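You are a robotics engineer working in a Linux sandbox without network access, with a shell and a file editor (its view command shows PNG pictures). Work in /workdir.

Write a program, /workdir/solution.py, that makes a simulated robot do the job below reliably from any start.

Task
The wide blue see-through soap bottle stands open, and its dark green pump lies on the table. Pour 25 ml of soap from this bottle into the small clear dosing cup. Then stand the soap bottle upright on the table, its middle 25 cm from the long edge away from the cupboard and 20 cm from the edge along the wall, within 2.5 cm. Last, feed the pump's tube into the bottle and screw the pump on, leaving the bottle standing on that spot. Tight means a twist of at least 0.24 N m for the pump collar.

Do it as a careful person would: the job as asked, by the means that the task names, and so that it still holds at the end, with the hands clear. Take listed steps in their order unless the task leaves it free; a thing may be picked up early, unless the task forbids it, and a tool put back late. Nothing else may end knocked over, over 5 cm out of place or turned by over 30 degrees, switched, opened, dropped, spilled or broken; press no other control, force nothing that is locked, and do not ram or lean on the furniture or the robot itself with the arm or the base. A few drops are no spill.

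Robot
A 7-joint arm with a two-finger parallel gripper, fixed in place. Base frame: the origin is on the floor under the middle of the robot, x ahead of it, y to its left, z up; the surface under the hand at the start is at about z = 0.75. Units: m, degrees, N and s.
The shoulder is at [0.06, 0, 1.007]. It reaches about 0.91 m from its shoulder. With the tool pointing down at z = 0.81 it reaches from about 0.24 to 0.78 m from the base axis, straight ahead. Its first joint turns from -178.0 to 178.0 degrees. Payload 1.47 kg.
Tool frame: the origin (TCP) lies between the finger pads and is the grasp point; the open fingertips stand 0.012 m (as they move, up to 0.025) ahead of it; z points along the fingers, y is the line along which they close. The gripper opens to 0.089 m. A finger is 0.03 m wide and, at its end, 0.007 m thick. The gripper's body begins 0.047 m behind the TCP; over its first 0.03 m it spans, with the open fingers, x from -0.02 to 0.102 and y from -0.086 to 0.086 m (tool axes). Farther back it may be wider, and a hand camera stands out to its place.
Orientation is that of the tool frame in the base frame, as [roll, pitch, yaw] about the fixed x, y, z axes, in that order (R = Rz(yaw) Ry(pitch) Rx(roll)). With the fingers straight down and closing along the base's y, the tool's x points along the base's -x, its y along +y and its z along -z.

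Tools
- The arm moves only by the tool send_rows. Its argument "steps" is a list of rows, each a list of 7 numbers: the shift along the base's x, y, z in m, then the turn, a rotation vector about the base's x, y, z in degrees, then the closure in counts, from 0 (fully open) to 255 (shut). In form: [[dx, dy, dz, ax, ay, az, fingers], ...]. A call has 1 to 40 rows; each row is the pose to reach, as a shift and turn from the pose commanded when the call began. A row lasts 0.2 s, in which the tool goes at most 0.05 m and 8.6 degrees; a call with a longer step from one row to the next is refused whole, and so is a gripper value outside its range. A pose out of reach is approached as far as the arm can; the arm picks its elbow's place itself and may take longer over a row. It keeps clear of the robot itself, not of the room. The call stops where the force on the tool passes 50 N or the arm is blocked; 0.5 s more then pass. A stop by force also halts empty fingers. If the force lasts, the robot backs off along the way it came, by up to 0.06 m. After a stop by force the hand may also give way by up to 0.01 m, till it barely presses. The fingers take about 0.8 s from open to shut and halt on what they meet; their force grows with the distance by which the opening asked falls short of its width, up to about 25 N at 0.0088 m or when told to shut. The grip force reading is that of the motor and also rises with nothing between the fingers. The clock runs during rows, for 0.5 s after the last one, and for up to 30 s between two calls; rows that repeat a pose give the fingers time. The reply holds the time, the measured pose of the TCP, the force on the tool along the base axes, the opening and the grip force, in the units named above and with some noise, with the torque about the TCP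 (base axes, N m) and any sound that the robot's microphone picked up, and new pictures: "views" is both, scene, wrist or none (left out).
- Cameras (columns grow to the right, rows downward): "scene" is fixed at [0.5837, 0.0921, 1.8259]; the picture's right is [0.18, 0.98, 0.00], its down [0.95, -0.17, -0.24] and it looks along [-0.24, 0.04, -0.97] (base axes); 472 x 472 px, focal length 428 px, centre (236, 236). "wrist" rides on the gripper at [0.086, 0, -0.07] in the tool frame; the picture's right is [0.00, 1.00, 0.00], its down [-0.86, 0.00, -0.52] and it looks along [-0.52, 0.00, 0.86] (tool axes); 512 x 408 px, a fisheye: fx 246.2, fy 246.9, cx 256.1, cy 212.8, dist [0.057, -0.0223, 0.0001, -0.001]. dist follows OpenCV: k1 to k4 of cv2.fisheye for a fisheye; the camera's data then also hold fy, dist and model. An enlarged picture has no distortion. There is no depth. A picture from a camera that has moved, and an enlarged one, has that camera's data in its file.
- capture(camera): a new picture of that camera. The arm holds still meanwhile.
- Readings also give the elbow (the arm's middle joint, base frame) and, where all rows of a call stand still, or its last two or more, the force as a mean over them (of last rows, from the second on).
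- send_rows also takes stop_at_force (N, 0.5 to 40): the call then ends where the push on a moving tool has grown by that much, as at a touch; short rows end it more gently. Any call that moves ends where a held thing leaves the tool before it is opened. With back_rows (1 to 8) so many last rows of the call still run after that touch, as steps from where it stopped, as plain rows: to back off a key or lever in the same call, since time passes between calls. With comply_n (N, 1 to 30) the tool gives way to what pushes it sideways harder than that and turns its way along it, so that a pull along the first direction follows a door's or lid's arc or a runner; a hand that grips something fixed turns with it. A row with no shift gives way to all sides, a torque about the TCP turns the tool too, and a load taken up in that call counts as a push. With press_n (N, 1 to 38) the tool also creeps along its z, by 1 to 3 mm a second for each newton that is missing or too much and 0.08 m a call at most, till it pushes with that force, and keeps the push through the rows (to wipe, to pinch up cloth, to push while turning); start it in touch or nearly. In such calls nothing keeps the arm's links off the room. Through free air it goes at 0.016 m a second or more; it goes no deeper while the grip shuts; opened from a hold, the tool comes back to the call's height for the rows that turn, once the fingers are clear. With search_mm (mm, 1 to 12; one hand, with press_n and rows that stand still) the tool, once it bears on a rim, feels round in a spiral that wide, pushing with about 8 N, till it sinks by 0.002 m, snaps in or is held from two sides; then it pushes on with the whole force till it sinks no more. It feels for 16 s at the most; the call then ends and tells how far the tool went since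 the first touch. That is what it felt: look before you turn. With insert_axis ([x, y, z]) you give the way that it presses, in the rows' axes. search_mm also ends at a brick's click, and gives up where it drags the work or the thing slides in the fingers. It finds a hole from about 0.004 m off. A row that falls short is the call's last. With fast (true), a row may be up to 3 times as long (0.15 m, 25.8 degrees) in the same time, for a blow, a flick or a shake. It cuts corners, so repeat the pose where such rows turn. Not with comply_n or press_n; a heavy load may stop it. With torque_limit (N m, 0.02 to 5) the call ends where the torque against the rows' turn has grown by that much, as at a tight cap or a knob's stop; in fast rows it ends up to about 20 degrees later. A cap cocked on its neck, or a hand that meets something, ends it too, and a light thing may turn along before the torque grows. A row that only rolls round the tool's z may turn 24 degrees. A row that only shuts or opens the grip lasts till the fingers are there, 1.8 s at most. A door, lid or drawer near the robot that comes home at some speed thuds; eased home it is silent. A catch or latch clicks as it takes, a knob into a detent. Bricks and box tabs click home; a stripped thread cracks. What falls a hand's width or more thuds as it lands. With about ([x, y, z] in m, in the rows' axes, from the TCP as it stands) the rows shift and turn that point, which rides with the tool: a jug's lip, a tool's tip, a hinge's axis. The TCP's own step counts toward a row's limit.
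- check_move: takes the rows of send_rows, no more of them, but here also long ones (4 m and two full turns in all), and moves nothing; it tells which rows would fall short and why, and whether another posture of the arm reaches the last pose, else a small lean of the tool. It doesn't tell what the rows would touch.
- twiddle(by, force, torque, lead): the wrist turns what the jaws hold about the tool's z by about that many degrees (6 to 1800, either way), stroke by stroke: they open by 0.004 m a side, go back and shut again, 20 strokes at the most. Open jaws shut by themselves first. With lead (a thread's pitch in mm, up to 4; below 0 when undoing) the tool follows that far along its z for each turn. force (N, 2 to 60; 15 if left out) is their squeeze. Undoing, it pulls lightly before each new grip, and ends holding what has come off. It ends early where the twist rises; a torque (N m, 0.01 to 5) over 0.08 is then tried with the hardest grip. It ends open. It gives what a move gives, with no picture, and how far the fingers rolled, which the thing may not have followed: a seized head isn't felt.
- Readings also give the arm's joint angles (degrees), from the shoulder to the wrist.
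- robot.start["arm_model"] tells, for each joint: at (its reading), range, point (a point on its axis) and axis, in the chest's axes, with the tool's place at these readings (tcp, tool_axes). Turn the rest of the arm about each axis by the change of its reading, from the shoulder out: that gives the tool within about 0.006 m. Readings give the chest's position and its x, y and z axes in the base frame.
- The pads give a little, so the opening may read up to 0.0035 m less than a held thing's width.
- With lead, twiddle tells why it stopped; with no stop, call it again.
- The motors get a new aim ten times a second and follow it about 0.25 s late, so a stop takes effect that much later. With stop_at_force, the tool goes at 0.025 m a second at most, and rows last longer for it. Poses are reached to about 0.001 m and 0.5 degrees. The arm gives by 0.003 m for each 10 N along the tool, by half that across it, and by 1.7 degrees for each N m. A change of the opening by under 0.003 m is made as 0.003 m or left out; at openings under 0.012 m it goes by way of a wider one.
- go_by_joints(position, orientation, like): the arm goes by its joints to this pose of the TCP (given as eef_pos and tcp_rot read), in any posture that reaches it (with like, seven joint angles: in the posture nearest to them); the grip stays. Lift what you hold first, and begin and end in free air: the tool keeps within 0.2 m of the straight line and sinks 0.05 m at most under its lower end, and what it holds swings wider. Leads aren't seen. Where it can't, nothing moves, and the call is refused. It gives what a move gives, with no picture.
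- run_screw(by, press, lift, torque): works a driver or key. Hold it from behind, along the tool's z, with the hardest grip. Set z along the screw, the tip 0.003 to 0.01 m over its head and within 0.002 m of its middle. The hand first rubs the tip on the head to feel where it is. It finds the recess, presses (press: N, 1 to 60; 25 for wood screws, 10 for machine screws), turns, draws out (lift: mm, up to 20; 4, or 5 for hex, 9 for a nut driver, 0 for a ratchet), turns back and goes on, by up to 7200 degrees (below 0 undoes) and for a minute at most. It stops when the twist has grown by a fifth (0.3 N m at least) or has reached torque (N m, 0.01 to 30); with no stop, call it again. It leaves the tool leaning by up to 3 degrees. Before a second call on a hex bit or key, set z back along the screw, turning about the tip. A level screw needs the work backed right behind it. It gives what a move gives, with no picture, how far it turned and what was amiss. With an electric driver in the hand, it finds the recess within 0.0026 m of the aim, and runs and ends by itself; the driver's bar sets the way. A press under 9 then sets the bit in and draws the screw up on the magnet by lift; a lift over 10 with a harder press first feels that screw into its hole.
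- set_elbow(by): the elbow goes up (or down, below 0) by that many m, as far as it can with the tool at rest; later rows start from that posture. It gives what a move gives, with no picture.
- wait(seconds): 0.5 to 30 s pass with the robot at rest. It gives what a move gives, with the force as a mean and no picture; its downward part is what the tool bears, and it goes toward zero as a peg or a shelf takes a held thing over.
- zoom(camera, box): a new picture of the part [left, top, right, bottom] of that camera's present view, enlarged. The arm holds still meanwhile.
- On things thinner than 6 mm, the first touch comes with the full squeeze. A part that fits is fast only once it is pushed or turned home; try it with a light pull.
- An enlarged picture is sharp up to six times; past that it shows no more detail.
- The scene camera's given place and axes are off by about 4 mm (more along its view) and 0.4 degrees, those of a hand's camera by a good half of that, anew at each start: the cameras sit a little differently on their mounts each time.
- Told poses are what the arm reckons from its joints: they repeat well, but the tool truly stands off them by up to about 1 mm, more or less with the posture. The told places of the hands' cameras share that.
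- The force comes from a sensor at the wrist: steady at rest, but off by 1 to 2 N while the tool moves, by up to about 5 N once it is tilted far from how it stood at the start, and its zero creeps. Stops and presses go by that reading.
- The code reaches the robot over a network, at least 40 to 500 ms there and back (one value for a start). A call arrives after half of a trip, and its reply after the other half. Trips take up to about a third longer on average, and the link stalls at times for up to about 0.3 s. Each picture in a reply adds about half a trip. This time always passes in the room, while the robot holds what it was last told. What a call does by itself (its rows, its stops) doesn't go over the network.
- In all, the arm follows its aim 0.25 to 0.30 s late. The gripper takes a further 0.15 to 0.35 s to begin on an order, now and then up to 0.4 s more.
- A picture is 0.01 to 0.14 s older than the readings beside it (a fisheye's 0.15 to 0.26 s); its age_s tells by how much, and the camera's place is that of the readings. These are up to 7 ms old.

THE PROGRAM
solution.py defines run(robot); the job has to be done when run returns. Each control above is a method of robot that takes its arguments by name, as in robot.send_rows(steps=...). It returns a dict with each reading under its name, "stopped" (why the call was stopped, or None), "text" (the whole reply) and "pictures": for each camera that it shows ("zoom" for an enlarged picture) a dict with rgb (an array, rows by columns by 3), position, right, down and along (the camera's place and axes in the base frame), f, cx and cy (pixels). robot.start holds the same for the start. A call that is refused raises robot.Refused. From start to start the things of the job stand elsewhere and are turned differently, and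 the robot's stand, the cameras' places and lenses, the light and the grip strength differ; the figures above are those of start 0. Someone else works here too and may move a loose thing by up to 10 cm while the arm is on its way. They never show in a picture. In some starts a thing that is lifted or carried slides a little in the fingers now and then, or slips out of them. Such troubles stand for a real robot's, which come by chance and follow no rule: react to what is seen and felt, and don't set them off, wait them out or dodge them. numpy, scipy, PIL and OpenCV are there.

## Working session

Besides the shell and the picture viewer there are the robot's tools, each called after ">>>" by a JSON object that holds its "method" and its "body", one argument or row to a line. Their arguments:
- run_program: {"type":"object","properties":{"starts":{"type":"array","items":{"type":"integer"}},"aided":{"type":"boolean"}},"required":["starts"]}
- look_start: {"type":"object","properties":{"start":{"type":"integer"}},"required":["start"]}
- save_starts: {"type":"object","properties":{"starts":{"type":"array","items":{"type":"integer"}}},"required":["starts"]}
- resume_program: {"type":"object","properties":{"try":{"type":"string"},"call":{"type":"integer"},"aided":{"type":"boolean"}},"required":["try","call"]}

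Start 0 reads:
t: 0.0
eef_pos: [0.2308, 0.3112, 1.0411]
tcp_rot: [-180.0, 0.0, 179.9]
force: [0.0, 0.0, 0.0]
ft_torque: [0.0, 0.0, 0.0]
grip_width: 0.0888
finger_force: 0.1
joint angles: [62.0, -24.2, -0.6, 128.2, -0.2, 76.0, -118.4]
elbow: [0.027, -0.064, 1.2961]
chest position: [0.0001, -0.0002, 1.0071]
chest axes: [[1.0, 0.0, 0.0], [0.0, 1.0, 0.0], [0.0, 0.0, 1.0]]
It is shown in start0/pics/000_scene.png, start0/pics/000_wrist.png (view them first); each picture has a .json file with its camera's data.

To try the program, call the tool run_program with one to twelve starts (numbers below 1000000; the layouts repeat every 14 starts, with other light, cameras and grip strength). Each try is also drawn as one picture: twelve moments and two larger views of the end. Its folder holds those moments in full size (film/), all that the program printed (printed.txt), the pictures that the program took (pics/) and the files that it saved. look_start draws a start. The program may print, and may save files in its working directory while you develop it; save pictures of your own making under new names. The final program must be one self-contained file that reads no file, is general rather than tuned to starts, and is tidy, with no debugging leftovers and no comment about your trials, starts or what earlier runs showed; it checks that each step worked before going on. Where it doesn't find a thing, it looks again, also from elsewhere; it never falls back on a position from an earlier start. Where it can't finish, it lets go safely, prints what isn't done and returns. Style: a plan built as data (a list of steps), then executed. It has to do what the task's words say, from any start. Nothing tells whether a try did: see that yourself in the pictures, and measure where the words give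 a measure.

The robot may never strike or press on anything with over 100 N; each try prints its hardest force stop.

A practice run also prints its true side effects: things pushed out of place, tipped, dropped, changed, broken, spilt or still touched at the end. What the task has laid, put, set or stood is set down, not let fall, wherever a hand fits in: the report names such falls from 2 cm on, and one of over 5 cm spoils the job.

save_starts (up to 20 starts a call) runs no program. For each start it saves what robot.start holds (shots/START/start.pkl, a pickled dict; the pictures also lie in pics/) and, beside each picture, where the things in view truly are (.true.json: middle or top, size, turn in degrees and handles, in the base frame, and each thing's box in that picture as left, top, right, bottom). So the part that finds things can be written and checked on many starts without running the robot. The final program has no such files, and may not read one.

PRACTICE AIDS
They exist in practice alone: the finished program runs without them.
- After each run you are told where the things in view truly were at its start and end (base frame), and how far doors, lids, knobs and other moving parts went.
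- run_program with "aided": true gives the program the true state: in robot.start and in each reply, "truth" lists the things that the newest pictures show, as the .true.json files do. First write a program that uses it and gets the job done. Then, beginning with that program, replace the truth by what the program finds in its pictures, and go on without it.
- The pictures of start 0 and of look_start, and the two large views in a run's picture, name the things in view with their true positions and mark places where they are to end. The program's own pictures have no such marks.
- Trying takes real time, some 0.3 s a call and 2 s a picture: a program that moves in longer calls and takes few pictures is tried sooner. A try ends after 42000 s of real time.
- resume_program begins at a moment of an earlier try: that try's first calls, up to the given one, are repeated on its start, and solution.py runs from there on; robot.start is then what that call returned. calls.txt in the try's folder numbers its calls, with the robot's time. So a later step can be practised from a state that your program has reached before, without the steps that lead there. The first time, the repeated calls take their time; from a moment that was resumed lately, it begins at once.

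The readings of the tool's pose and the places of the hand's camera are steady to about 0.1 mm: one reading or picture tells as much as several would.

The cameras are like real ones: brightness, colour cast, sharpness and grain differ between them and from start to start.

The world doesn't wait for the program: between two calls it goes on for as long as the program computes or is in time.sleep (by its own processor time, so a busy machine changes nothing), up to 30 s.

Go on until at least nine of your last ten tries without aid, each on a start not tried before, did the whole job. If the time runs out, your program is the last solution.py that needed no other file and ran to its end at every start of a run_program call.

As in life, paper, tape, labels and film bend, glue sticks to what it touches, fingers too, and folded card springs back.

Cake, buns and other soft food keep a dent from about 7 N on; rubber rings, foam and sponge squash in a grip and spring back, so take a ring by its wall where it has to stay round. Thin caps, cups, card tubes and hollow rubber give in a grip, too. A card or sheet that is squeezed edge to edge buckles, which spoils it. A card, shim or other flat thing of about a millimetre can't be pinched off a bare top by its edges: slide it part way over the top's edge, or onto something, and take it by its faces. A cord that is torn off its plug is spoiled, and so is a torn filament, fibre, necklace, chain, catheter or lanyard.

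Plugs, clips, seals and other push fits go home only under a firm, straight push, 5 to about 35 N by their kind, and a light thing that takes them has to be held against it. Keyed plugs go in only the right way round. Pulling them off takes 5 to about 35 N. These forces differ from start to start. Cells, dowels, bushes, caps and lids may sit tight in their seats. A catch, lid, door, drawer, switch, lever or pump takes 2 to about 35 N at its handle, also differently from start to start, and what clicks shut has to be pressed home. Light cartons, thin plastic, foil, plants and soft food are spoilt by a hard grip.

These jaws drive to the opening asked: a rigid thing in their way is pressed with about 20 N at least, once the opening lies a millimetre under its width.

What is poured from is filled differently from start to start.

```bash
cd /workdir; ls -laR . | head -50; cat start0/pics/*.json; nproc; free -g; python3 -c "import cv2, scipy, numpy; print(cv2.__version__, scipy.__version__, numpy.__version__)"
```

```text
.:
total 16
drwxr-xr-x  4 agent agent 4096 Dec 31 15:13 .
drwxr-xr-x 22 root  root  4096 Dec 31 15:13 ..
drwxr-xr-x  2 agent agent 4096 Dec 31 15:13 pics
drwxr-xr-x  3 agent agent 4096 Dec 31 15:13 start0

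./pics:
total 8
drwxr-xr-x 2 agent agent 4096 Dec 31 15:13 .
drwxr-xr-x 4 agent agent 4096 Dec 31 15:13 ..

./start0:
total 12
drwxr-xr-x 3 agent agent 4096 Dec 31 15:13 .
drwxr-xr-x 4 agent agent 4096 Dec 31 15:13 ..
drwxr-xr-x 2 agent agent 4096 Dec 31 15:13 pics

./start0/pics:
total 588
drwxr-xr-x 2 agent agent   4096 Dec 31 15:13 .
drwxr-xr-x 3 agent agent   4096 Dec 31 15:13 ..
-rw-r--r-- 1 agent agent    195 Jan  1  1970 000_scene.json
-rw-r--r-- 1 agent agent 307675 Jan  1  1970 000_scene.png
-rw-r--r-- 1 agent agent    271 Jan  1  1970 000_wrist.json
-rw-r--r-- 1 agent agent 272248 Jan  1  1970 000_wrist.png
{"position": [0.5837, 0.0921, 1.8259], "right": [0.18, 0.9837, 0.0], "down": [0.9543, -0.1747, -0.2426], "along": [-0.2387, 0.0437, -0.9701], "f": 427.8, "cx": 236.0, "cy": 236.0, "age_s": 0.117}{"position": [0.1457, 0.3116, 1.1115], "right": [0.002, 1.0, -0.0001], "down": [0.8561, -0.0018, 0.5168], "along": [0.5168, -0.0011, -0.8561], "f": 246.2, "cx": 256.1, "cy": 212.8, "fy": 246.9, "dist": [0.057, -0.0223, 0.0001, -0.001], "model": "fisheye", "age_s": 0.216}2
               total        used        free      shared  buff/cache   available
Mem:               3           0           3           0           0           3
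Swap:              0           0           0
4.12.0 1.16.1 2.3.5
```

View /workdir/start0/pics/000_scene.png

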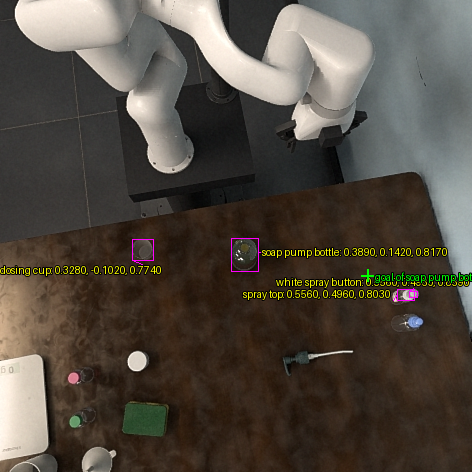

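View /workdir/start0/pics/000_wrist.png

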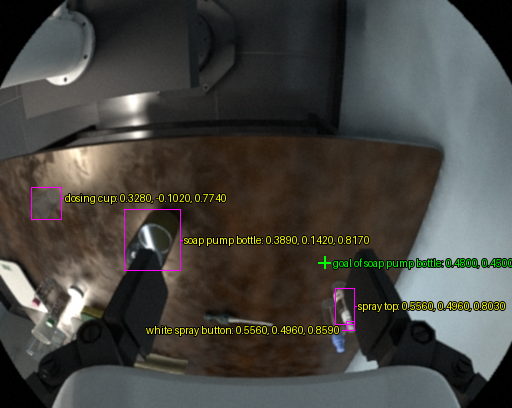

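>>> {"method": "save_starts", "body": {
  "starts": [0,1,2,3,4,5,6,7,8,9,10,11,12,13]
}}

```text
shots/0: start.pkl, pics/000_scene.true.json, pics/000_wrist.true.json
shots/1: start.pkl, pics/000_scene.true.json, pics/000_wrist.true.json
shots/2: start.pkl, pics/000_scene.true.json, pics/000_wrist.true.json
shots/3: start.pkl, pics/000_scene.true.json, pics/000_wrist.true.json
shots/4: start.pkl, pics/000_scene.true.json, pics/000_wrist.true.json
shots/5: start.pkl, pics/000_scene.true.json, pics/000_wrist.true.json
shots/6: start.pkl, pics/000_scene.true.json, pics/000_wrist.true.json
shots/7: start.pkl, pics/000_scene.true.json, pics/000_wrist.true.json
shots/8: start.pkl, pics/000_scene.true.json, pics/000_wrist.true.json
shots/9: start.pkl, pics/000_scene.true.json, pics/000_wrist.true.json
shots/10: start.pkl, pics/000_scene.true.json, pics/000_wrist.true.json
shots/11: start.pkl, pics/000_scene.true.json, pics/000_wrist.true.json
shots/12: start.pkl, pics/000_scene.true.json, pics/000_wrist.true.json
shots/13: start.pkl, pics/000_scene.true.json, pics/000_wrist.true.json
```

>>> {"method": "look_start", "body": {
  "start": 1
}}

```text
t: 0.0
eef_pos: [0.4676, -0.2066, 1.1299]
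tcp_rot: [-180.0, 0.0, -180.0]
force: [0.0, 0.0, 0.0]
ft_torque: [0.0, 0.0, 0.0]
grip_width: 0.0888
finger_force: 0.1
joint angles: [-26.4, -2.9, -0.5, 93.4, 0.0, 89.4, 153.2]
elbow: [0.0941, -0.017, 1.3022]
chest position: [-0.0, -0.0001, 1.0069]
chest axes: [[1.0, 0.0, 0.0], [0.0, 1.0, 0.0], [0.0, 0.0, 1.0]]
pictures: runs/002_start1/pics/000_scene.png, runs/002_start1/pics/000_wrist.png
```

```bash
cd /workdir; ls -R shots/0; cat shots/0/pics/000_scene.true.json; echo; cat shots/0/pics/000_wrist.true.json; python3 -c "
import pickle
s=pickle.load(open('shots/0/start.pkl','rb'))
for k,v in s.items():
    if k!='pictures': print(k,':',v)
    else:
        for c,p in v.items(): print(c,{a:(b if a!='rgb' else b.shape) for a,b in p.items()})
"
```

```text
shots/0:
pics
start.pkl

shots/0/pics:
000_scene.json
000_scene.png
000_scene.true.json
000_wrist.json
000_wrist.png
000_wrist.true.json
{"time_s": 0.0, "things": [{"name": "soap pump bottle", "centre": [0.389, 0.142, 0.817], "size": [0.065, 0.065, 0.134], "yaw": 77.0, "tilt": 0, "foot_top_z": [0.75, 0.884], "box": [231, 238, 258, 271]}, {"name": "dosing cup", "centre": [0.328, -0.102, 0.774], "size": [0.049, 0.049, 0.048], "yaw": 143.0, "tilt": 0, "foot_top_z": [0.75, 0.798], "box": [132, 239, 153, 260]}, {"name": "table top", "top": [0.7, 0.025, 0.75], "size": [0.89, 1.21], "yaw": 0.0}, {"name": "white spray button", "centre": [0.556, 0.496, 0.859], "handles": [[0.556, 0.496, 0.864]], "moves": "slides", "axis": [0.0, 0.0, -1.0], "now": -0.0, "shut_open": [0.0, 0.005], "box": [409, 291, 417, 297]}, {"name": "spray top", "centre": [0.556, 0.496, 0.803], "size": [0.024, 0.024, 0.093], "yaw": -25.0, "tilt": 0, "foot_top_z": [0.756, 0.85], "box": [397, 289, 414, 300]}]}
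{"time_s": 0.0, "things": [{"name": "soap pump bottle", "centre": [0.389, 0.142, 0.817], "size": [0.065, 0.065, 0.134], "yaw": 77.0, "tilt": 0, "foot_top_z": [0.75, 0.884], "box": [124, 209, 180, 270]}, {"name": "dosing cup", "centre": [0.328, -0.102, 0.774], "size": [0.049, 0.049, 0.048], "yaw": 143.0, "tilt": 0, "foot_top_z": [0.75, 0.798], "box": [31, 187, 61, 219]}, {"name": "table top", "top": [0.7, 0.025, 0.75], "size": [0.89, 1.21], "yaw": 0.0}, {"name": "white spray button", "centre": [0.556, 0.496, 0.859], "handles": [[0.556, 0.496, 0.864]], "moves": "slides", "axis": [0.0, 0.0, -1.0], "now": -0.0, "shut_open": [0.0, 0.005], "box": [346, 321, 354, 330]}, {"name": "spray top", "centre": [0.556, 0.496, 0.803], "size": [0.024, 0.024, 0.093], "yaw": -25.0, "tilt": 0, "foot_top_z": [0.756, 0.85], "box": [335, 288, 354, 324]}]}stopped : None
text : t: 0.0
eef_pos: [0.2308, 0.3112, 1.0411]
tcp_rot: [-180.0, 0.0, 179.9]
force: [0.0, 0.0, 0.0]
ft_torque: [0.0, 0.0, 0.0]
grip_width: 0.0888
finger_force: 0.1
joint angles: [62.0, -24.2, -0.6, 128.2, -0.2, 76.0, -118.4]
elbow: [0.027, -0.064, 1.2961]
chest position: [0.0001, -0.0002, 1.0071]
chest axes: [[1.0, 0.0, 0.0], [0.0, 1.0, 0.0], [0.0, 0.0, 1.0]]
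t : 0.0
eef_pos : [0.2308, 0.3112, 1.0411]
tcp_rot : [-180.0, 0.0, 179.9]
force : [0.0, 0.0, 0.0]
ft_torque : [0.0, 0.0, 0.0]
grip_width : 0.0888
finger_force : 0.1
joint angles : [62.0, -24.2, -0.6, 128.2, -0.2, 76.0, -118.4]
elbow : [0.027, -0.064, 1.2961]
chest position : [0.0001, -0.0002, 1.0071]
chest axes : [[1.0, 0.0, 0.0], [0.0, 1.0, 0.0], [0.0, 0.0, 1.0]]
scene {'position': array([0.5837, 0.0921, 1.8259]), 'right': array([0.18  , 0.9837, 0.    ]), 'down': array([ 0.9543, -0.1747, -0.2426]), 'along': array([-0.2387,  0.0437, -0.9701]), 'f': 427.8, 'cx': 236.0, 'cy': 236.0, 'age_s': 0.117, 'rgb': (472, 472, 3)}
wrist {'position': array([0.1457, 0.3116, 1.1115]), 'right': array([ 2.e-03,  1.e+00, -1.e-04]), 'down': array([ 0.8561, -0.0018,  0.5168]), 'along': array([ 0.5168, -0.0011, -0.8561]), 'f': 246.2, 'cx': 256.1, 'cy': 212.8, 'fy': 246.9, 'dist': array([ 0.057 , -0.0223,  0.0001, -0.001 ]), 'model': 'fisheye', 'age_s': 0.216, 'rgb': (408, 512, 3)}
arm_model : {'at': [61.99, -24.18, -0.61, 128.2, -0.25, 75.97, -118.45], 'range': [[-175.0, 175.0], [-116.0, 118.0], [-175.0, 175.0], [-3.0, 181.0], [-175.0, 175.0], [-95.0, 178.0], [-175.0, 175.0]], 'point': [[0.06, 0.0, 0.0], [0.06, 0.0, 0.0], [0.0036, -0.106, 0.2673], [0.0266, -0.0639, 0.2888], [0.1945, 0.2444, 0.281], [0.1945, 0.2444, 0.281], [0.2308, 0.3112, 0.184]], 'axis': [[0.0, 0.0, 1.0], [-0.8828, 0.4697, 0.0], [-0.1924, -0.3616, 0.9123], [-0.8782, 0.4783, 0.0044], [0.4631, 0.8525, -0.2423], [-0.8787, 0.4774, 0.0002], [-0.0001, 0.0002, -1.0]], 'slides': [False, False, False, False, False, False, False], 'tcp': [0.2307, 0.3112, 0.0342], 'tool_axes': [[-1.0, 0.0011, 0.0001], [0.0011, 1.0, 0.0002], [-0.0001, 0.0002, -1.0]]}
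```

View /workdir/runs/002_start1/pics/000_scene.png

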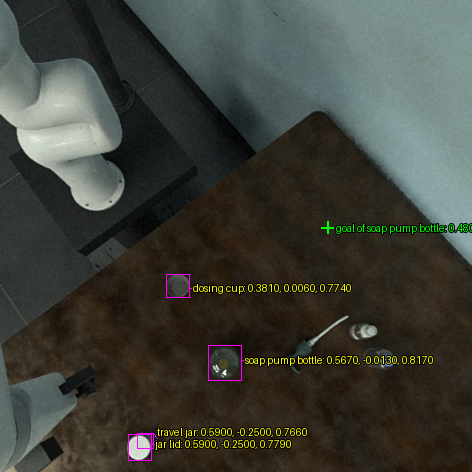

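View /workdir/runs/002_start1/pics/000_wrist.png

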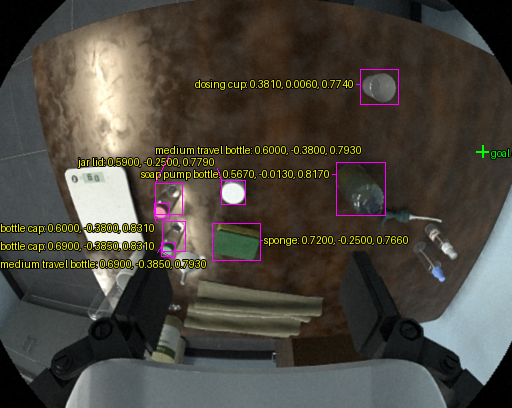

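```bash
cd /workdir; mkdir -p dev; cat > dev/sheet.py <<'E'
import pickle, numpy as np, cv2, json
ims=[];ws=[]
for i in range(14):
    s=pickle.load(open(f'shots/{i}/start.pkl','rb'))
    im=s['pictures']['scene']['rgb'].copy(); cv2.putText(im,str(i),(5,25),0,0.9,(255,255,0),2); ims.append(im)
    im=s['pictures']['wrist']['rgb'].copy(); cv2.putText(im,str(i),(5,25),0,0.9,(255,255,0),2); ws.append(im)
    print(i,s['eef_pos'],s['tcp_rot'],s['chest position'],s['joint angles'],s['pictures']['scene']['position'],s['pictures']['scene']['f'],s['pictures']['scene']['rgb'].shape)
    T={}
    for c in ('scene','wrist'):
        for t in json.load(open(f'shots/{i}/pics/000_{c}.true.json'))['things']: T[t['name']]=t
    for n,t in T.items():
        if any(k in n for k in('soap','dosing','table','pump')): print('    ',n,{k:v for k,v in t.items() if k not in('name','box')})
ims+= [np.zeros_like(ims[0])]*2; ws+=[np.zeros_like(ws[0])]*2
for k,L in (('s',ims),('w',ws)):
    for h in range(2):
        M=np.vstack([np.hstack(L[h*8+r*4:h*8+r*4+4]) for r in range(2)])
        cv2.imwrite(f'dev/sheet_{k}{h}.png',M[...,::-1])
E
python3 dev/sheet.py
```

```text
0 [0.2308, 0.3112, 1.0411] [-180.0, 0.0, 179.9] [0.0001, -0.0002, 1.0071] [62.0, -24.2, -0.6, 128.2, -0.2, 76.0, -118.4] [0.5837 0.0921 1.8259] 427.8 (472, 472, 3)
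     soap pump bottle {'centre': [0.389, 0.142, 0.817], 'size': [0.065, 0.065, 0.134], 'yaw': 77.0, 'tilt': 0, 'foot_top_z': [0.75, 0.884]}
     dosing cup {'centre': [0.328, -0.102, 0.774], 'size': [0.049, 0.049, 0.048], 'yaw': 143.0, 'tilt': 0, 'foot_top_z': [0.75, 0.798]}
     table top {'top': [0.7, 0.025, 0.75], 'size': [0.89, 1.21], 'yaw': 0.0}
1 [0.4676, -0.2066, 1.1299] [-180.0, 0.0, -180.0] [-0.0, -0.0001, 1.0069] [-26.4, -2.9, -0.5, 93.4, 0.0, 89.4, 153.2] [0.5432 0.0292 1.7282] 436.0 (472, 472, 3)
     soap pump bottle {'centre': [0.567, -0.013, 0.817], 'size': [0.065, 0.065, 0.134], 'yaw': 37.0, 'tilt': 0, 'foot_top_z': [0.75, 0.884]}
     dosing cup {'centre': [0.381, 0.006, 0.774], 'size': [0.049, 0.049, 0.048], 'yaw': 122.0, 'tilt': 0, 'foot_top_z': [0.75, 0.798]}
     table top {'top': [0.7, -0.075, 0.75], 'size': [0.89, 1.21], 'yaw': 0.0}
2 [0.4616, 0.0607, 1.0297] [-180.0, 0.0, 180.0] [0.0, 0.0001, 1.0069] [88.1, -38.6, -61.1, 119.0, -33.4, 83.4, -142.3] [0.7221 0.2186 1.7342] 545.2 (472, 472, 3)
     soap pump bottle {'centre': [0.521, 0.189, 0.817], 'size': [0.065, 0.065, 0.134], 'yaw': -136.0, 'tilt': 0, 'foot_top_z': [0.75, 0.884]}
     dosing cup {'centre': [0.529, 0.003, 0.774], 'size': [0.049, 0.049, 0.048], 'yaw': 134.0, 'tilt': 0, 'foot_top_z': [0.75, 0.798]}
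     table top {'top': [0.75, 0.025, 0.75], 'size': [0.89, 1.21], 'yaw': 0.0}
     soap pump {'centre': [0.706, 0.201, 0.76], 'handles': [[0.702, 0.189, 0.759]], 'moves': 'slides', 'axis': [0.02, 0.99, 0.11], 'now': -0.0, 'shut_open': [0.0, 0.011]}
     pump swivel {'centre': [0.703, 0.222, 0.763], 'moves': 'turns', 'axis': [-0.02, -0.99, -0.11], 'pivot': [0.703, 0.224, 0.763], 'now': -0.0, 'shut_open': [0.0, 360.0]}
     pump collar {'centre': [0.704, 0.289, 0.771], 'size': [0.028, 0.027, 0.129], 'yaw': 0.0, 'tilt': 97, 'foot_top_z': [0.747, 0.794]}
3 [0.3898, 0.0375, 1.0591] [180.0, 0.0, 180.0] [-0.0, 0.0001, 1.007] [75.0, -48.8, -45.2, 126.4, -32.3, 92.1, -139.8] [0.291  0.1322 2.0564] 648.4 (472, 472, 3)
     soap pump bottle {'centre': [0.397, 0.227, 0.817], 'size': [0.065, 0.065, 0.134], 'yaw': -99.0, 'tilt': 0, 'foot_top_z': [0.75, 0.884]}
     dosing cup {'centre': [0.481, 0.243, 0.774], 'size': [0.049, 0.049, 0.048], 'yaw': -113.0, 'tilt': 0, 'foot_top_z': [0.75, 0.798]}
     table top {'top': [0.75, -0.025, 0.75], 'size': [0.89, 1.21], 'yaw': 0.0}
4 [0.4424, -0.1352, 1.0518] [180.0, 0.0, -180.0] [0.0001, -0.0, 1.0068] [-44.8, -15.6, 22.2, 117.9, 6.0, 76.7, 155.2] [0.4742 0.0994 1.7453] 391.8 (472, 472, 3)
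     soap pump bottle {'centre': [0.541, 0.112, 0.817], 'size': [0.065, 0.065, 0.134], 'yaw': -10.0, 'tilt': 0, 'foot_top_z': [0.75, 0.884]}
     dosing cup {'centre': [0.416, -0.035, 0.774], 'size': [0.049, 0.049, 0.048], 'yaw': -1.0, 'tilt': 0, 'foot_top_z': [0.75, 0.798]}
     table top {'top': [0.7, -0.075, 0.75], 'size': [0.89, 1.21], 'yaw': 0.0}
     soap pump {'centre': [0.656, 0.101, 0.76], 'handles': [[0.652, 0.089, 0.759]], 'moves': 'slides', 'axis': [0.02, 0.99, 0.11], 'now': -0.0, 'shut_open': [0.0, 0.011]}
     pump swivel {'centre': [0.653, 0.122, 0.763], 'moves': 'turns', 'axis': [-0.02, -0.99, -0.11], 'pivot': [0.653, 0.124, 0.763], 'now': -0.0, 'shut_open': [0.0, 360.0]}
5 [0.3891, 0.0437, 1.0992] [-180.0, 0.0, 179.9] [-0.0001, 0.0001, 1.0071] [76.7, -46.4, -42.9, 119.4, -29.8, 97.1, -139.9] [0.5635 0.3814 2.187 ] 519.9 (472, 472, 3)
     soap pump bottle {'centre': [0.665, 0.468, 0.817], 'size': [0.065, 0.065, 0.134], 'yaw': -41.0, 'tilt': 0, 'foot_top_z': [0.75, 0.884]}
     dosing cup {'centre': [0.467, -0.096, 0.774], 'size': [0.049, 0.049, 0.048], 'yaw': 68.0, 'tilt': 0, 'foot_top_z': [0.75, 0.798]}
     table top {'top': [0.7, -0.025, 0.75], 'size': [0.89, 1.21], 'yaw': 0.0}
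     soap pump {'centre': [0.656, 0.151, 0.76], 'handles': [[0.652, 0.139, 0.759]], 'moves': 'slides', 'axis': [0.02, 0.99, 0.11], 'now': -0.0, 'shut_open': [0.0, 0.011]}
6 [0.3916, -0.0043, 1.1079] [179.9, 0.0, 179.9] [0.0, 0.0, 1.007] [-88.8, -59.8, 45.2, 115.9, 40.5, 109.3, 133.8] [ 0.4854 -0.0199  2.095 ] 648.4 (472, 472, 3)
     soap pump bottle {'centre': [0.41, 0.057, 0.817], 'size': [0.065, 0.065, 0.134], 'yaw': 158.0, 'tilt': 0, 'foot_top_z': [0.75, 0.884]}
     dosing cup {'centre': [0.506, 0.082, 0.774], 'size': [0.049, 0.049, 0.048], 'yaw': 87.0, 'tilt': 0, 'foot_top_z': [0.75, 0.798]}
     table top {'top': [0.75, -0.025, 0.75], 'size': [0.89, 1.21], 'yaw': 0.0}
7 [0.1859, 0.4516, 1.0952] [-180.0, 0.0, -180.0] [-0.0, -0.0001, 1.0071] [74.0, -1.6, 0.4, 97.7, 0.0, 83.9, -105.6] [0.6933 0.3981 1.7227] 463.2 (472, 472, 3)
     soap pump bottle {'centre': [0.615, 0.453, 0.817], 'size': [0.065, 0.065, 0.134], 'yaw': 126.0, 'tilt': 0, 'foot_top_z': [0.75, 0.884]}
     dosing cup {'centre': [0.469, 0.05, 0.774], 'size': [0.049, 0.049, 0.048], 'yaw': -58.0, 'tilt': 0, 'foot_top_z': [0.75, 0.798]}
     table top {'top': [0.7, 0.025, 0.75], 'size': [0.89, 1.21], 'yaw': 0.0}
8 [0.4045, 0.0309, 1.0946] [-179.9, -0.3, 179.7] [-0.0001, -0.0001, 1.007] [79.4, -46.9, -46.6, 117.7, -32.2, 97.5, -140.7] [0.2032 0.1302 1.8136] 484.5 (472, 472, 3)
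     soap pump bottle {'centre': [0.31, 0.141, 0.817], 'size': [0.065, 0.065, 0.134], 'yaw': -148.0, 'tilt': 0, 'foot_top_z': [0.75, 0.884]}
     dosing cup {'centre': [0.268, 0.007, 0.774], 'size': [0.049, 0.049, 0.048], 'yaw': -152.0, 'tilt': 0, 'foot_top_z': [0.75, 0.798]}
     table top {'top': [0.7, -0.025, 0.75], 'size': [0.89, 1.21], 'yaw': 0.0}
     soap pump {'centre': [0.656, 0.151, 0.76], 'handles': [[0.652, 0.139, 0.759]], 'moves': 'slides', 'axis': [0.02, 0.99, 0.11], 'now': -0.0, 'shut_open': [0.0, 0.011]}
     pump collar {'centre': [0.654, 0.239, 0.771], 'size': [0.028, 0.027, 0.129], 'yaw': 0.0, 'tilt': 97, 'foot_top_z': [0.747, 0.794]}
9 [0.1362, 0.4228, 1.063] [180.0, 0.0, 179.9] [0.0001, -0.0001, 1.0067] [79.5, -9.7, 0.3, 111.6, 0.0, 78.1, -100.2] [0.6486 0.4112 1.7677] 390.7 (472, 472, 3)
     soap pump bottle {'centre': [0.577, 0.412, 0.817], 'size': [0.065, 0.065, 0.134], 'yaw': 158.0, 'tilt': 0, 'foot_top_z': [0.75, 0.884]}
     dosing cup {'centre': [0.755, 0.079, 0.774], 'size': [0.049, 0.049, 0.048], 'yaw': -37.0, 'tilt': 0, 'foot_top_z': [0.75, 0.798]}
     table top {'top': [0.7, 0.025, 0.75], 'size': [0.89, 1.21], 'yaw': 0.0}
10 [0.387, 0.0562, 1.0961] [180.0, 0.0, -180.0] [-0.0, -0.0001, 1.0071] [78.2, -46.1, -42.9, 119.9, -29.5, 96.4, -138.2] [0.6668 0.2642 1.6651] 474.0 (472, 472, 3)
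     soap pump bottle {'centre': [0.319, 0.225, 0.817], 'size': [0.065, 0.065, 0.134], 'yaw': 84.0, 'tilt': 0, 'foot_top_z': [0.75, 0.884]}
     dosing cup {'centre': [0.395, 0.117, 0.774], 'size': [0.049, 0.049, 0.048], 'yaw': -160.0, 'tilt': 0, 'foot_top_z': [0.75, 0.798]}
     table top {'top': [0.7, -0.025, 0.75], 'size': [0.89, 1.21], 'yaw': 0.0}
     soap pump {'centre': [0.656, 0.151, 0.76], 'handles': [[0.652, 0.139, 0.759]], 'moves': 'slides', 'axis': [0.02, 0.99, 0.11], 'now': -0.0, 'shut_open': [0.0, 0.011]}
     pump swivel {'centre': [0.653, 0.172, 0.763], 'moves': 'turns', 'axis': [-0.02, -0.99, -0.11], 'pivot': [0.653, 0.174, 0.763], 'now': -0.0, 'shut_open': [0.0, 360.0]}
     pump collar {'centre': [0.654, 0.239, 0.771], 'size': [0.028, 0.027, 0.129], 'yaw': 0.0, 'tilt': 97, 'foot_top_z': [0.747, 0.794]}
11 [0.3637, 0.0702, 1.1169] [-180.0, 0.0, 180.0] [-0.0001, 0.0001, 1.0071] [64.1, -40.2, -32.3, 119.9, -20.2, 95.3, -143.6] [0.4662 0.0762 1.8597] 480.2 (472, 472, 3)
     soap pump bottle {'centre': [0.471, 0.085, 0.817], 'size': [0.065, 0.065, 0.134], 'yaw': 4.0, 'tilt': 0, 'foot_top_z': [0.75, 0.884]}
     dosing cup {'centre': [0.288, -0.186, 0.774], 'size': [0.049, 0.049, 0.048], 'yaw': -100.0, 'tilt': 0, 'foot_top_z': [0.75, 0.798]}
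     table top {'top': [0.7, -0.025, 0.75], 'size': [0.89, 1.21], 'yaw': 0.0}
12 [0.4326, -0.1646, 1.0513] [-180.0, 0.0, 180.0] [0.0001, -0.0001, 1.0071] [-42.7, -14.7, 16.6, 117.7, 4.3, 76.4, 152.4] [0.2478 0.0117 1.7537] 440.8 (472, 472, 3)
     soap pump bottle {'centre': [0.393, 0.07, 0.817], 'size': [0.065, 0.065, 0.134], 'yaw': 81.0, 'tilt': 0, 'foot_top_z': [0.75, 0.884]}
     dosing cup {'centre': [0.678, -0.079, 0.774], 'size': [0.049, 0.049, 0.048], 'yaw': -80.0, 'tilt': 0, 'foot_top_z': [0.75, 0.798]}
     table top {'top': [0.7, -0.025, 0.75], 'size': [0.89, 1.21], 'yaw': 0.0}
13 [0.3663, 0.1386, 1.093] [-180.0, 0.0, 180.0] [0.0001, 0.0001, 1.007] [68.5, -33.8, -31.3, 121.5, -16.9, 88.3, -137.8] [0.3966 0.3433 1.7271] 416.8 (472, 472, 3)
     soap pump bottle {'centre': [0.276, 0.19, 0.817], 'size': [0.065, 0.065, 0.134], 'yaw': 125.0, 'tilt': 0, 'foot_top_z': [0.75, 0.884]}
     dosing cup {'centre': [0.519, 0.0, 0.774], 'size': [0.049, 0.049, 0.048], 'yaw': 113.0, 'tilt': 0, 'foot_top_z': [0.75, 0.798]}
     table top {'top': [0.7, 0.025, 0.75], 'size': [0.89, 1.21], 'yaw': 0.0}
     soap pump {'centre': [0.656, 0.201, 0.76], 'handles': [[0.652, 0.189, 0.759]], 'moves': 'slides', 'axis': [0.02, 0.99, 0.11], 'now': -0.0, 'shut_open': [0.0, 0.011]}
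     pump collar {'centre': [0.654, 0.289, 0.771], 'size': [0.028, 0.027, 0.129], 'yaw': 0.0, 'tilt': 97, 'foot_top_z': [0.747, 0.794]}
```

View /workdir/dev/sheet_s0.png

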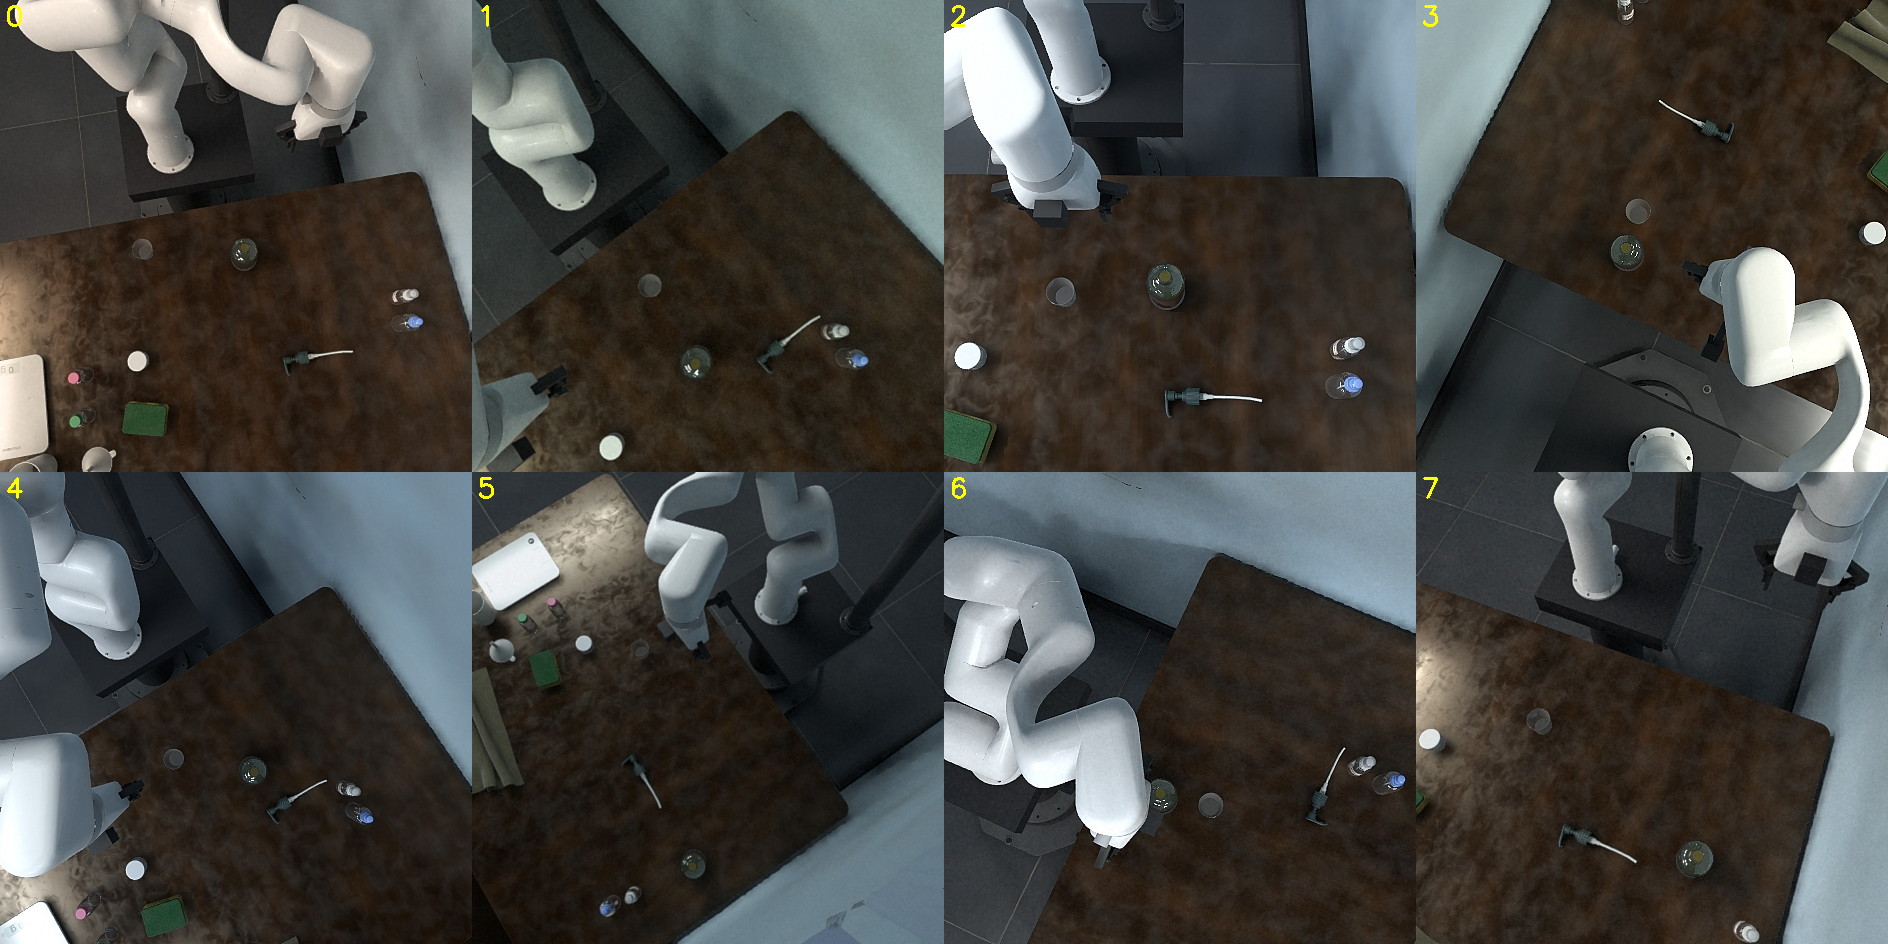

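View /workdir/dev/sheet_s1.png

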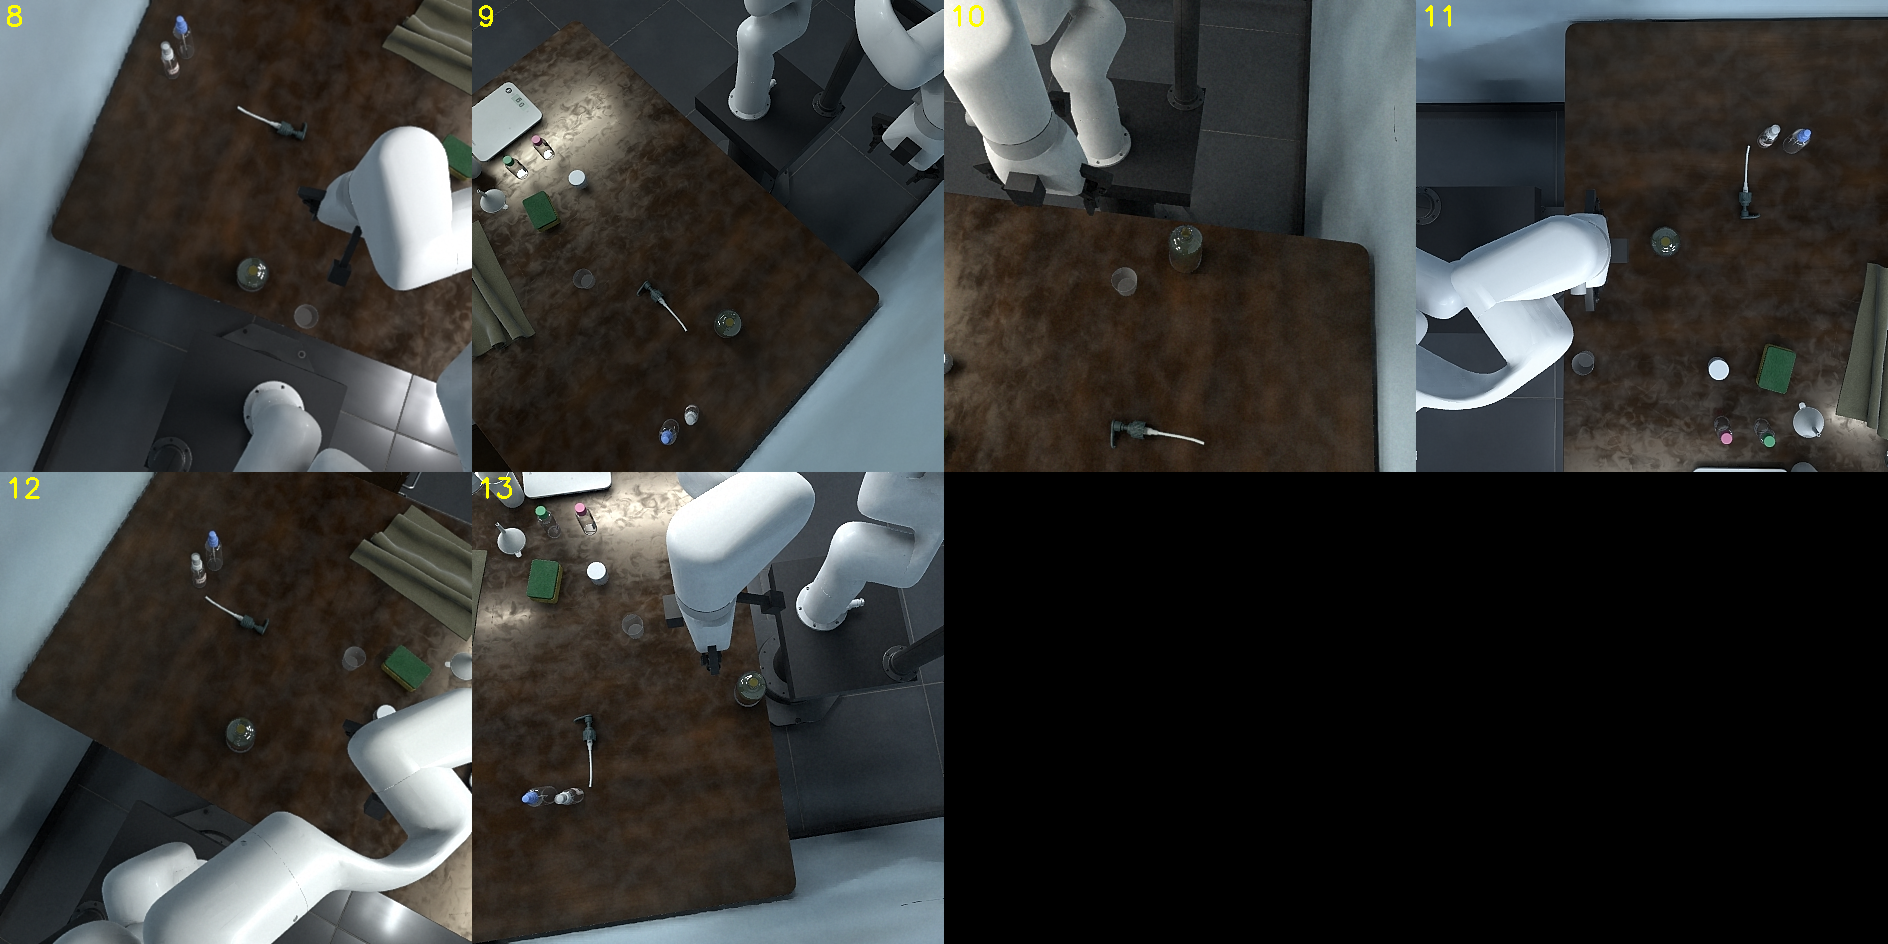

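View /workdir/dev/sheet_w0.png

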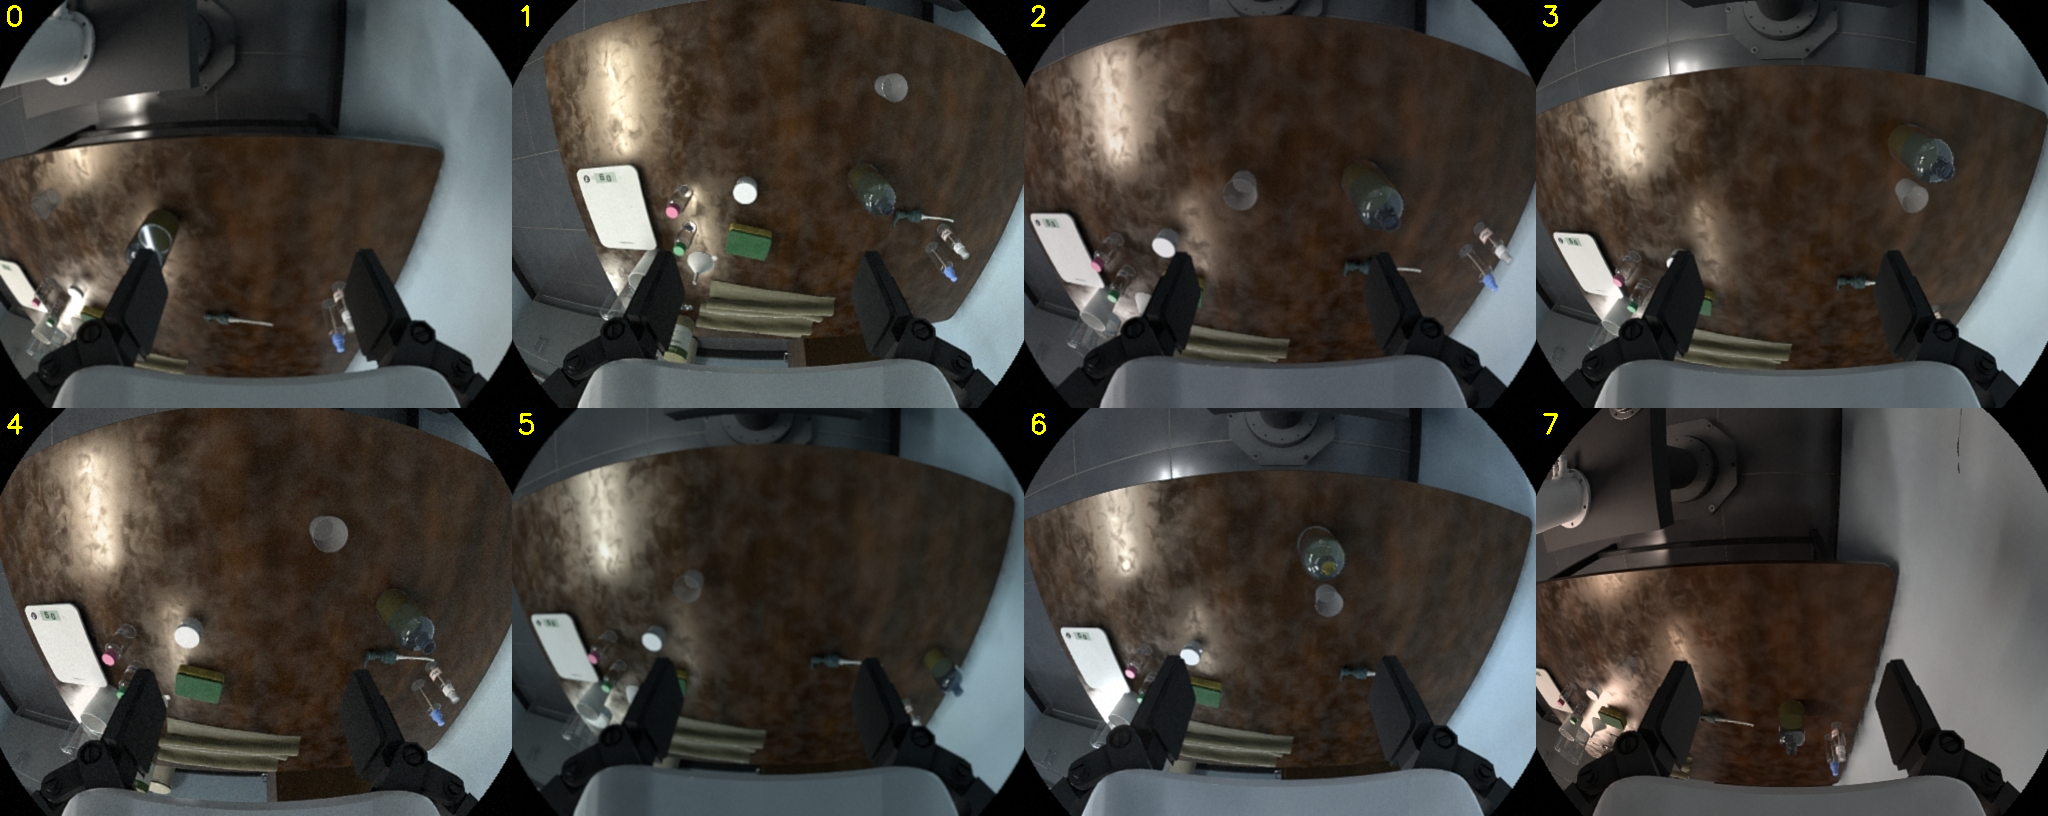

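```bash
cd /workdir; cat > solution.py <<'E'
import numpy as np, pickle
def proj(p,X):
    d=np.array(X)-p['position']; z=d@p['along']
    return np.array([p['cx']+p['f']*(d@p['right'])/z, p['cy']+p['f']*(d@p['down'])/z])
def run(robot):
    s=robot.start
    print(s.keys())
    for t in s['truth']: print(t)
    p=s['pictures']['scene']
    T={t['name']:t for t in s['truth']}
    for X in (T['soap pump bottle']['centre'],T['dosing cup']['centre'],[0.704,0.26,0.76]):
        u=proj(p,X); h=45
        r=robot.zoom(camera='scene',box=[int(u[0]-h),int(u[1]-h),int(u[0]+h),int(u[1]+h)])
        print(r['text']); print({k:(v if k!='rgb' else v.shape) for k,v in r['pictures']['zoom'].items()})
        print(r['truth'])
    r=robot.zoom(camera='wrist',box=[280,100,400,220])
    print(r['text']); print({k:(v if k!='rgb' else v.shape) for k,v in r['pictures']['zoom'].items()})
    r=robot.wait(seconds=2); print(r)
    r=robot.send_rows(steps=[[0,0,0,0,0,0,0]]*10); print(r)
    r=robot.check_move(steps=[[0.1,0,0,0,0,0,0],[0.5,0,0,0,0,0,0]]); print(r)
E
```

```text
(no output)
```

>>> {"method": "run_program", "body": {
  "starts": [2],
  "aided": true
}}

```text
start 2: the program ran to its end; ended at 6 s after 7 calls; force stops 0; side effects: none; picture: runs/003_start2/film.png
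truly, at the start (base frame, m): soap pump bottle middle [0.521, 0.189, 0.817], turned -136.0 degrees; dosing cup middle [0.529, 0.003, 0.774], turned 134.0 degrees; table top top [0.75, 0.025, 0.75], turned 0.0 degrees; jar lid middle [0.64, -0.15, 0.779], turned 0.0 degrees; travel jar middle [0.64, -0.15, 0.766], turned 0.0 degrees; soap pump middle [0.706, 0.201, 0.76], slid to -0.0 (shut 0.0, open 0.011); pump swivel middle [0.703, 0.222, 0.763], turned to -0.0 degrees (shut 0.0, open 360.0); pump collar middle [0.704, 0.289, 0.771], turned 0.0 degrees; bottle cap middle [0.65, -0.28, 0.831], turned -85.0 degrees
truly, at the end (base frame, m): soap pump bottle middle [0.521, 0.189, 0.817], turned -136.0 degrees; dosing cup middle [0.529, 0.003, 0.774], turned 134.0 degrees; table top top [0.75, 0.025, 0.75], turned 0.0 degrees; jar lid middle [0.64, -0.15, 0.779], turned 0.0 degrees; travel jar middle [0.64, -0.15, 0.766], turned 0.0 degrees; soap pump middle [0.706, 0.201, 0.76], slid to -0.0 (shut 0.0, open 0.011); pump swivel middle [0.703, 0.222, 0.763], turned to -0.0 degrees (shut 0.0, open 360.0); pump collar middle [0.704, 0.289, 0.771], turned 0.0 degrees; bottle cap middle [0.65, -0.28, 0.831], turned -85.0 degrees
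truly, parts that move: soap pump slides from 0 (shut) to 11 (open) mm: -0 at the start, -0 to -0 on the way, -0 at the end; pump swivel turns from 0 (shut) to 360 (open) degrees: -0 at the start, -0 to -0 on the way, -0 at the end
oot_top_z': [0.773, 0.785]}, {'name': 'travel jar', 'centre': [0.64, -0.15, 0.766], 'size': [0.043, 0.043, 0.032], 'yaw': 0.0, 'tilt': 0, 'foot_top_z': [0.75, 0.782]}, {'name': 'soap pump', 'centre': [0.706, 0.201, 0.76], 'handles': [[0.702, 0.189, 0.759]], 'moves': 'slides', 'axis': [0.02, 0.99, 0.11], 'now': -0.0, 'shut_open': [0.0, 0.011]}, {'name': 'pump swivel', 'centre': [0.703, 0.222, 0.763], 'moves': 'turns', 'axis': [-0.02, -0.99, -0.11], 'pivot': [0.703, 0.224, 0.763], 'now': -0.0, 'shut_open': [0.0, 360.0]}, {'name': 'pump collar', 'centre': [0.704, 0.289, 0.771], 'size': [0.028, 0.027, 0.129], 'yaw': 0.0, 'tilt': 97, 'foot_top_z': [0.747, 0.794]}, {'name': 'bottle cap', 'centre': [0.65, -0.28, 0.831], 'size': [0.024, 0.024, 0.016], 'yaw': -85.0, 'tilt': 0, 'foot_top_z': [0.823, 0.839]}], 'pictures': {}}
{'stopped': None, 'text': 'would fall short: row 2 (row 2: joint 1 at its end (1 is at the shoulder); short by 0.238 m and 0.0 degrees; no clear posture reaches the last pose from here)', 'would fall short': 'row 2 (row 2: joint 1 at its end (1 is at the shoulder); short by 0.238 m and 0.0 degrees; no clear posture reaches the last pose from here)', 'truth': [{'name': 'soap pump bottle', 'centre': [0.521, 0.189, 0.817], 'size': [0.065, 0.065, 0.134], 'yaw': -136.0, 'tilt': 0, 'foot_top_z': [0.75, 0.884]}, {'name': 'dosing cup', 'centre': [0.529, 0.003, 0.774], 'size': [0.049, 0.049, 0.048], 'yaw': 134.0, 'tilt': 0, 'foot_top_z': [0.75, 0.798]}, {'name': 'table top', 'top': [0.75, 0.025, 0.75], 'size': [0.89, 1.21], 'yaw': 0.0}, {'name':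 'jar lid', 'centre': [0.64, -0.15, 0.779], 'size': [0.045, 0.044, 0.012], 'yaw': 0.0, 'tilt': 0, 'foot_top_z': [0.773, 0.785]}, {'name': 'travel jar', 'centre': [0.64, -0.15, 0.766], 'size': [0.043, 0.043, 0.032], 'yaw': 0.0, 'tilt': 0, 'foot_top_z': [0.75, 0.782]}, {'name': 'soap pump', 'centre': [0.706, 0.201, 0.76], 'handles': [[0.702, 0.189, 0.759]], 'moves': 'slides', 'axis': [0.02, 0.99, 0.11], 'now': -0.0, 'shut_open': [0.0, 0.011]}, {'name': 'pump swivel', 'centre': [0.703, 0.222, 0.763], 'moves': 'turns', 'axis': [-0.02, -0.99, -0.11], 'pivot': [0.703, 0.224, 0.763], 'now': -0.0, 'shut_open': [0.0, 360.0]}, {'name': 'pump collar', 'centre': [0.704, 0.289, 0.771], 'size': [0.028, 0.027, 0.129], 'yaw': 0.0, 'tilt': 97, 'foot_top_z': [0.747, 0.794]}, {'name': 'bottle cap', 'centre': [0.65, -0.28, 0.831], 'size': [0.024, 0.024, 0.016], 'yaw': -85.0, 'tilt': 0, 'foot_top_z': [0.823, 0.839]}], 'pictures': {}}
```

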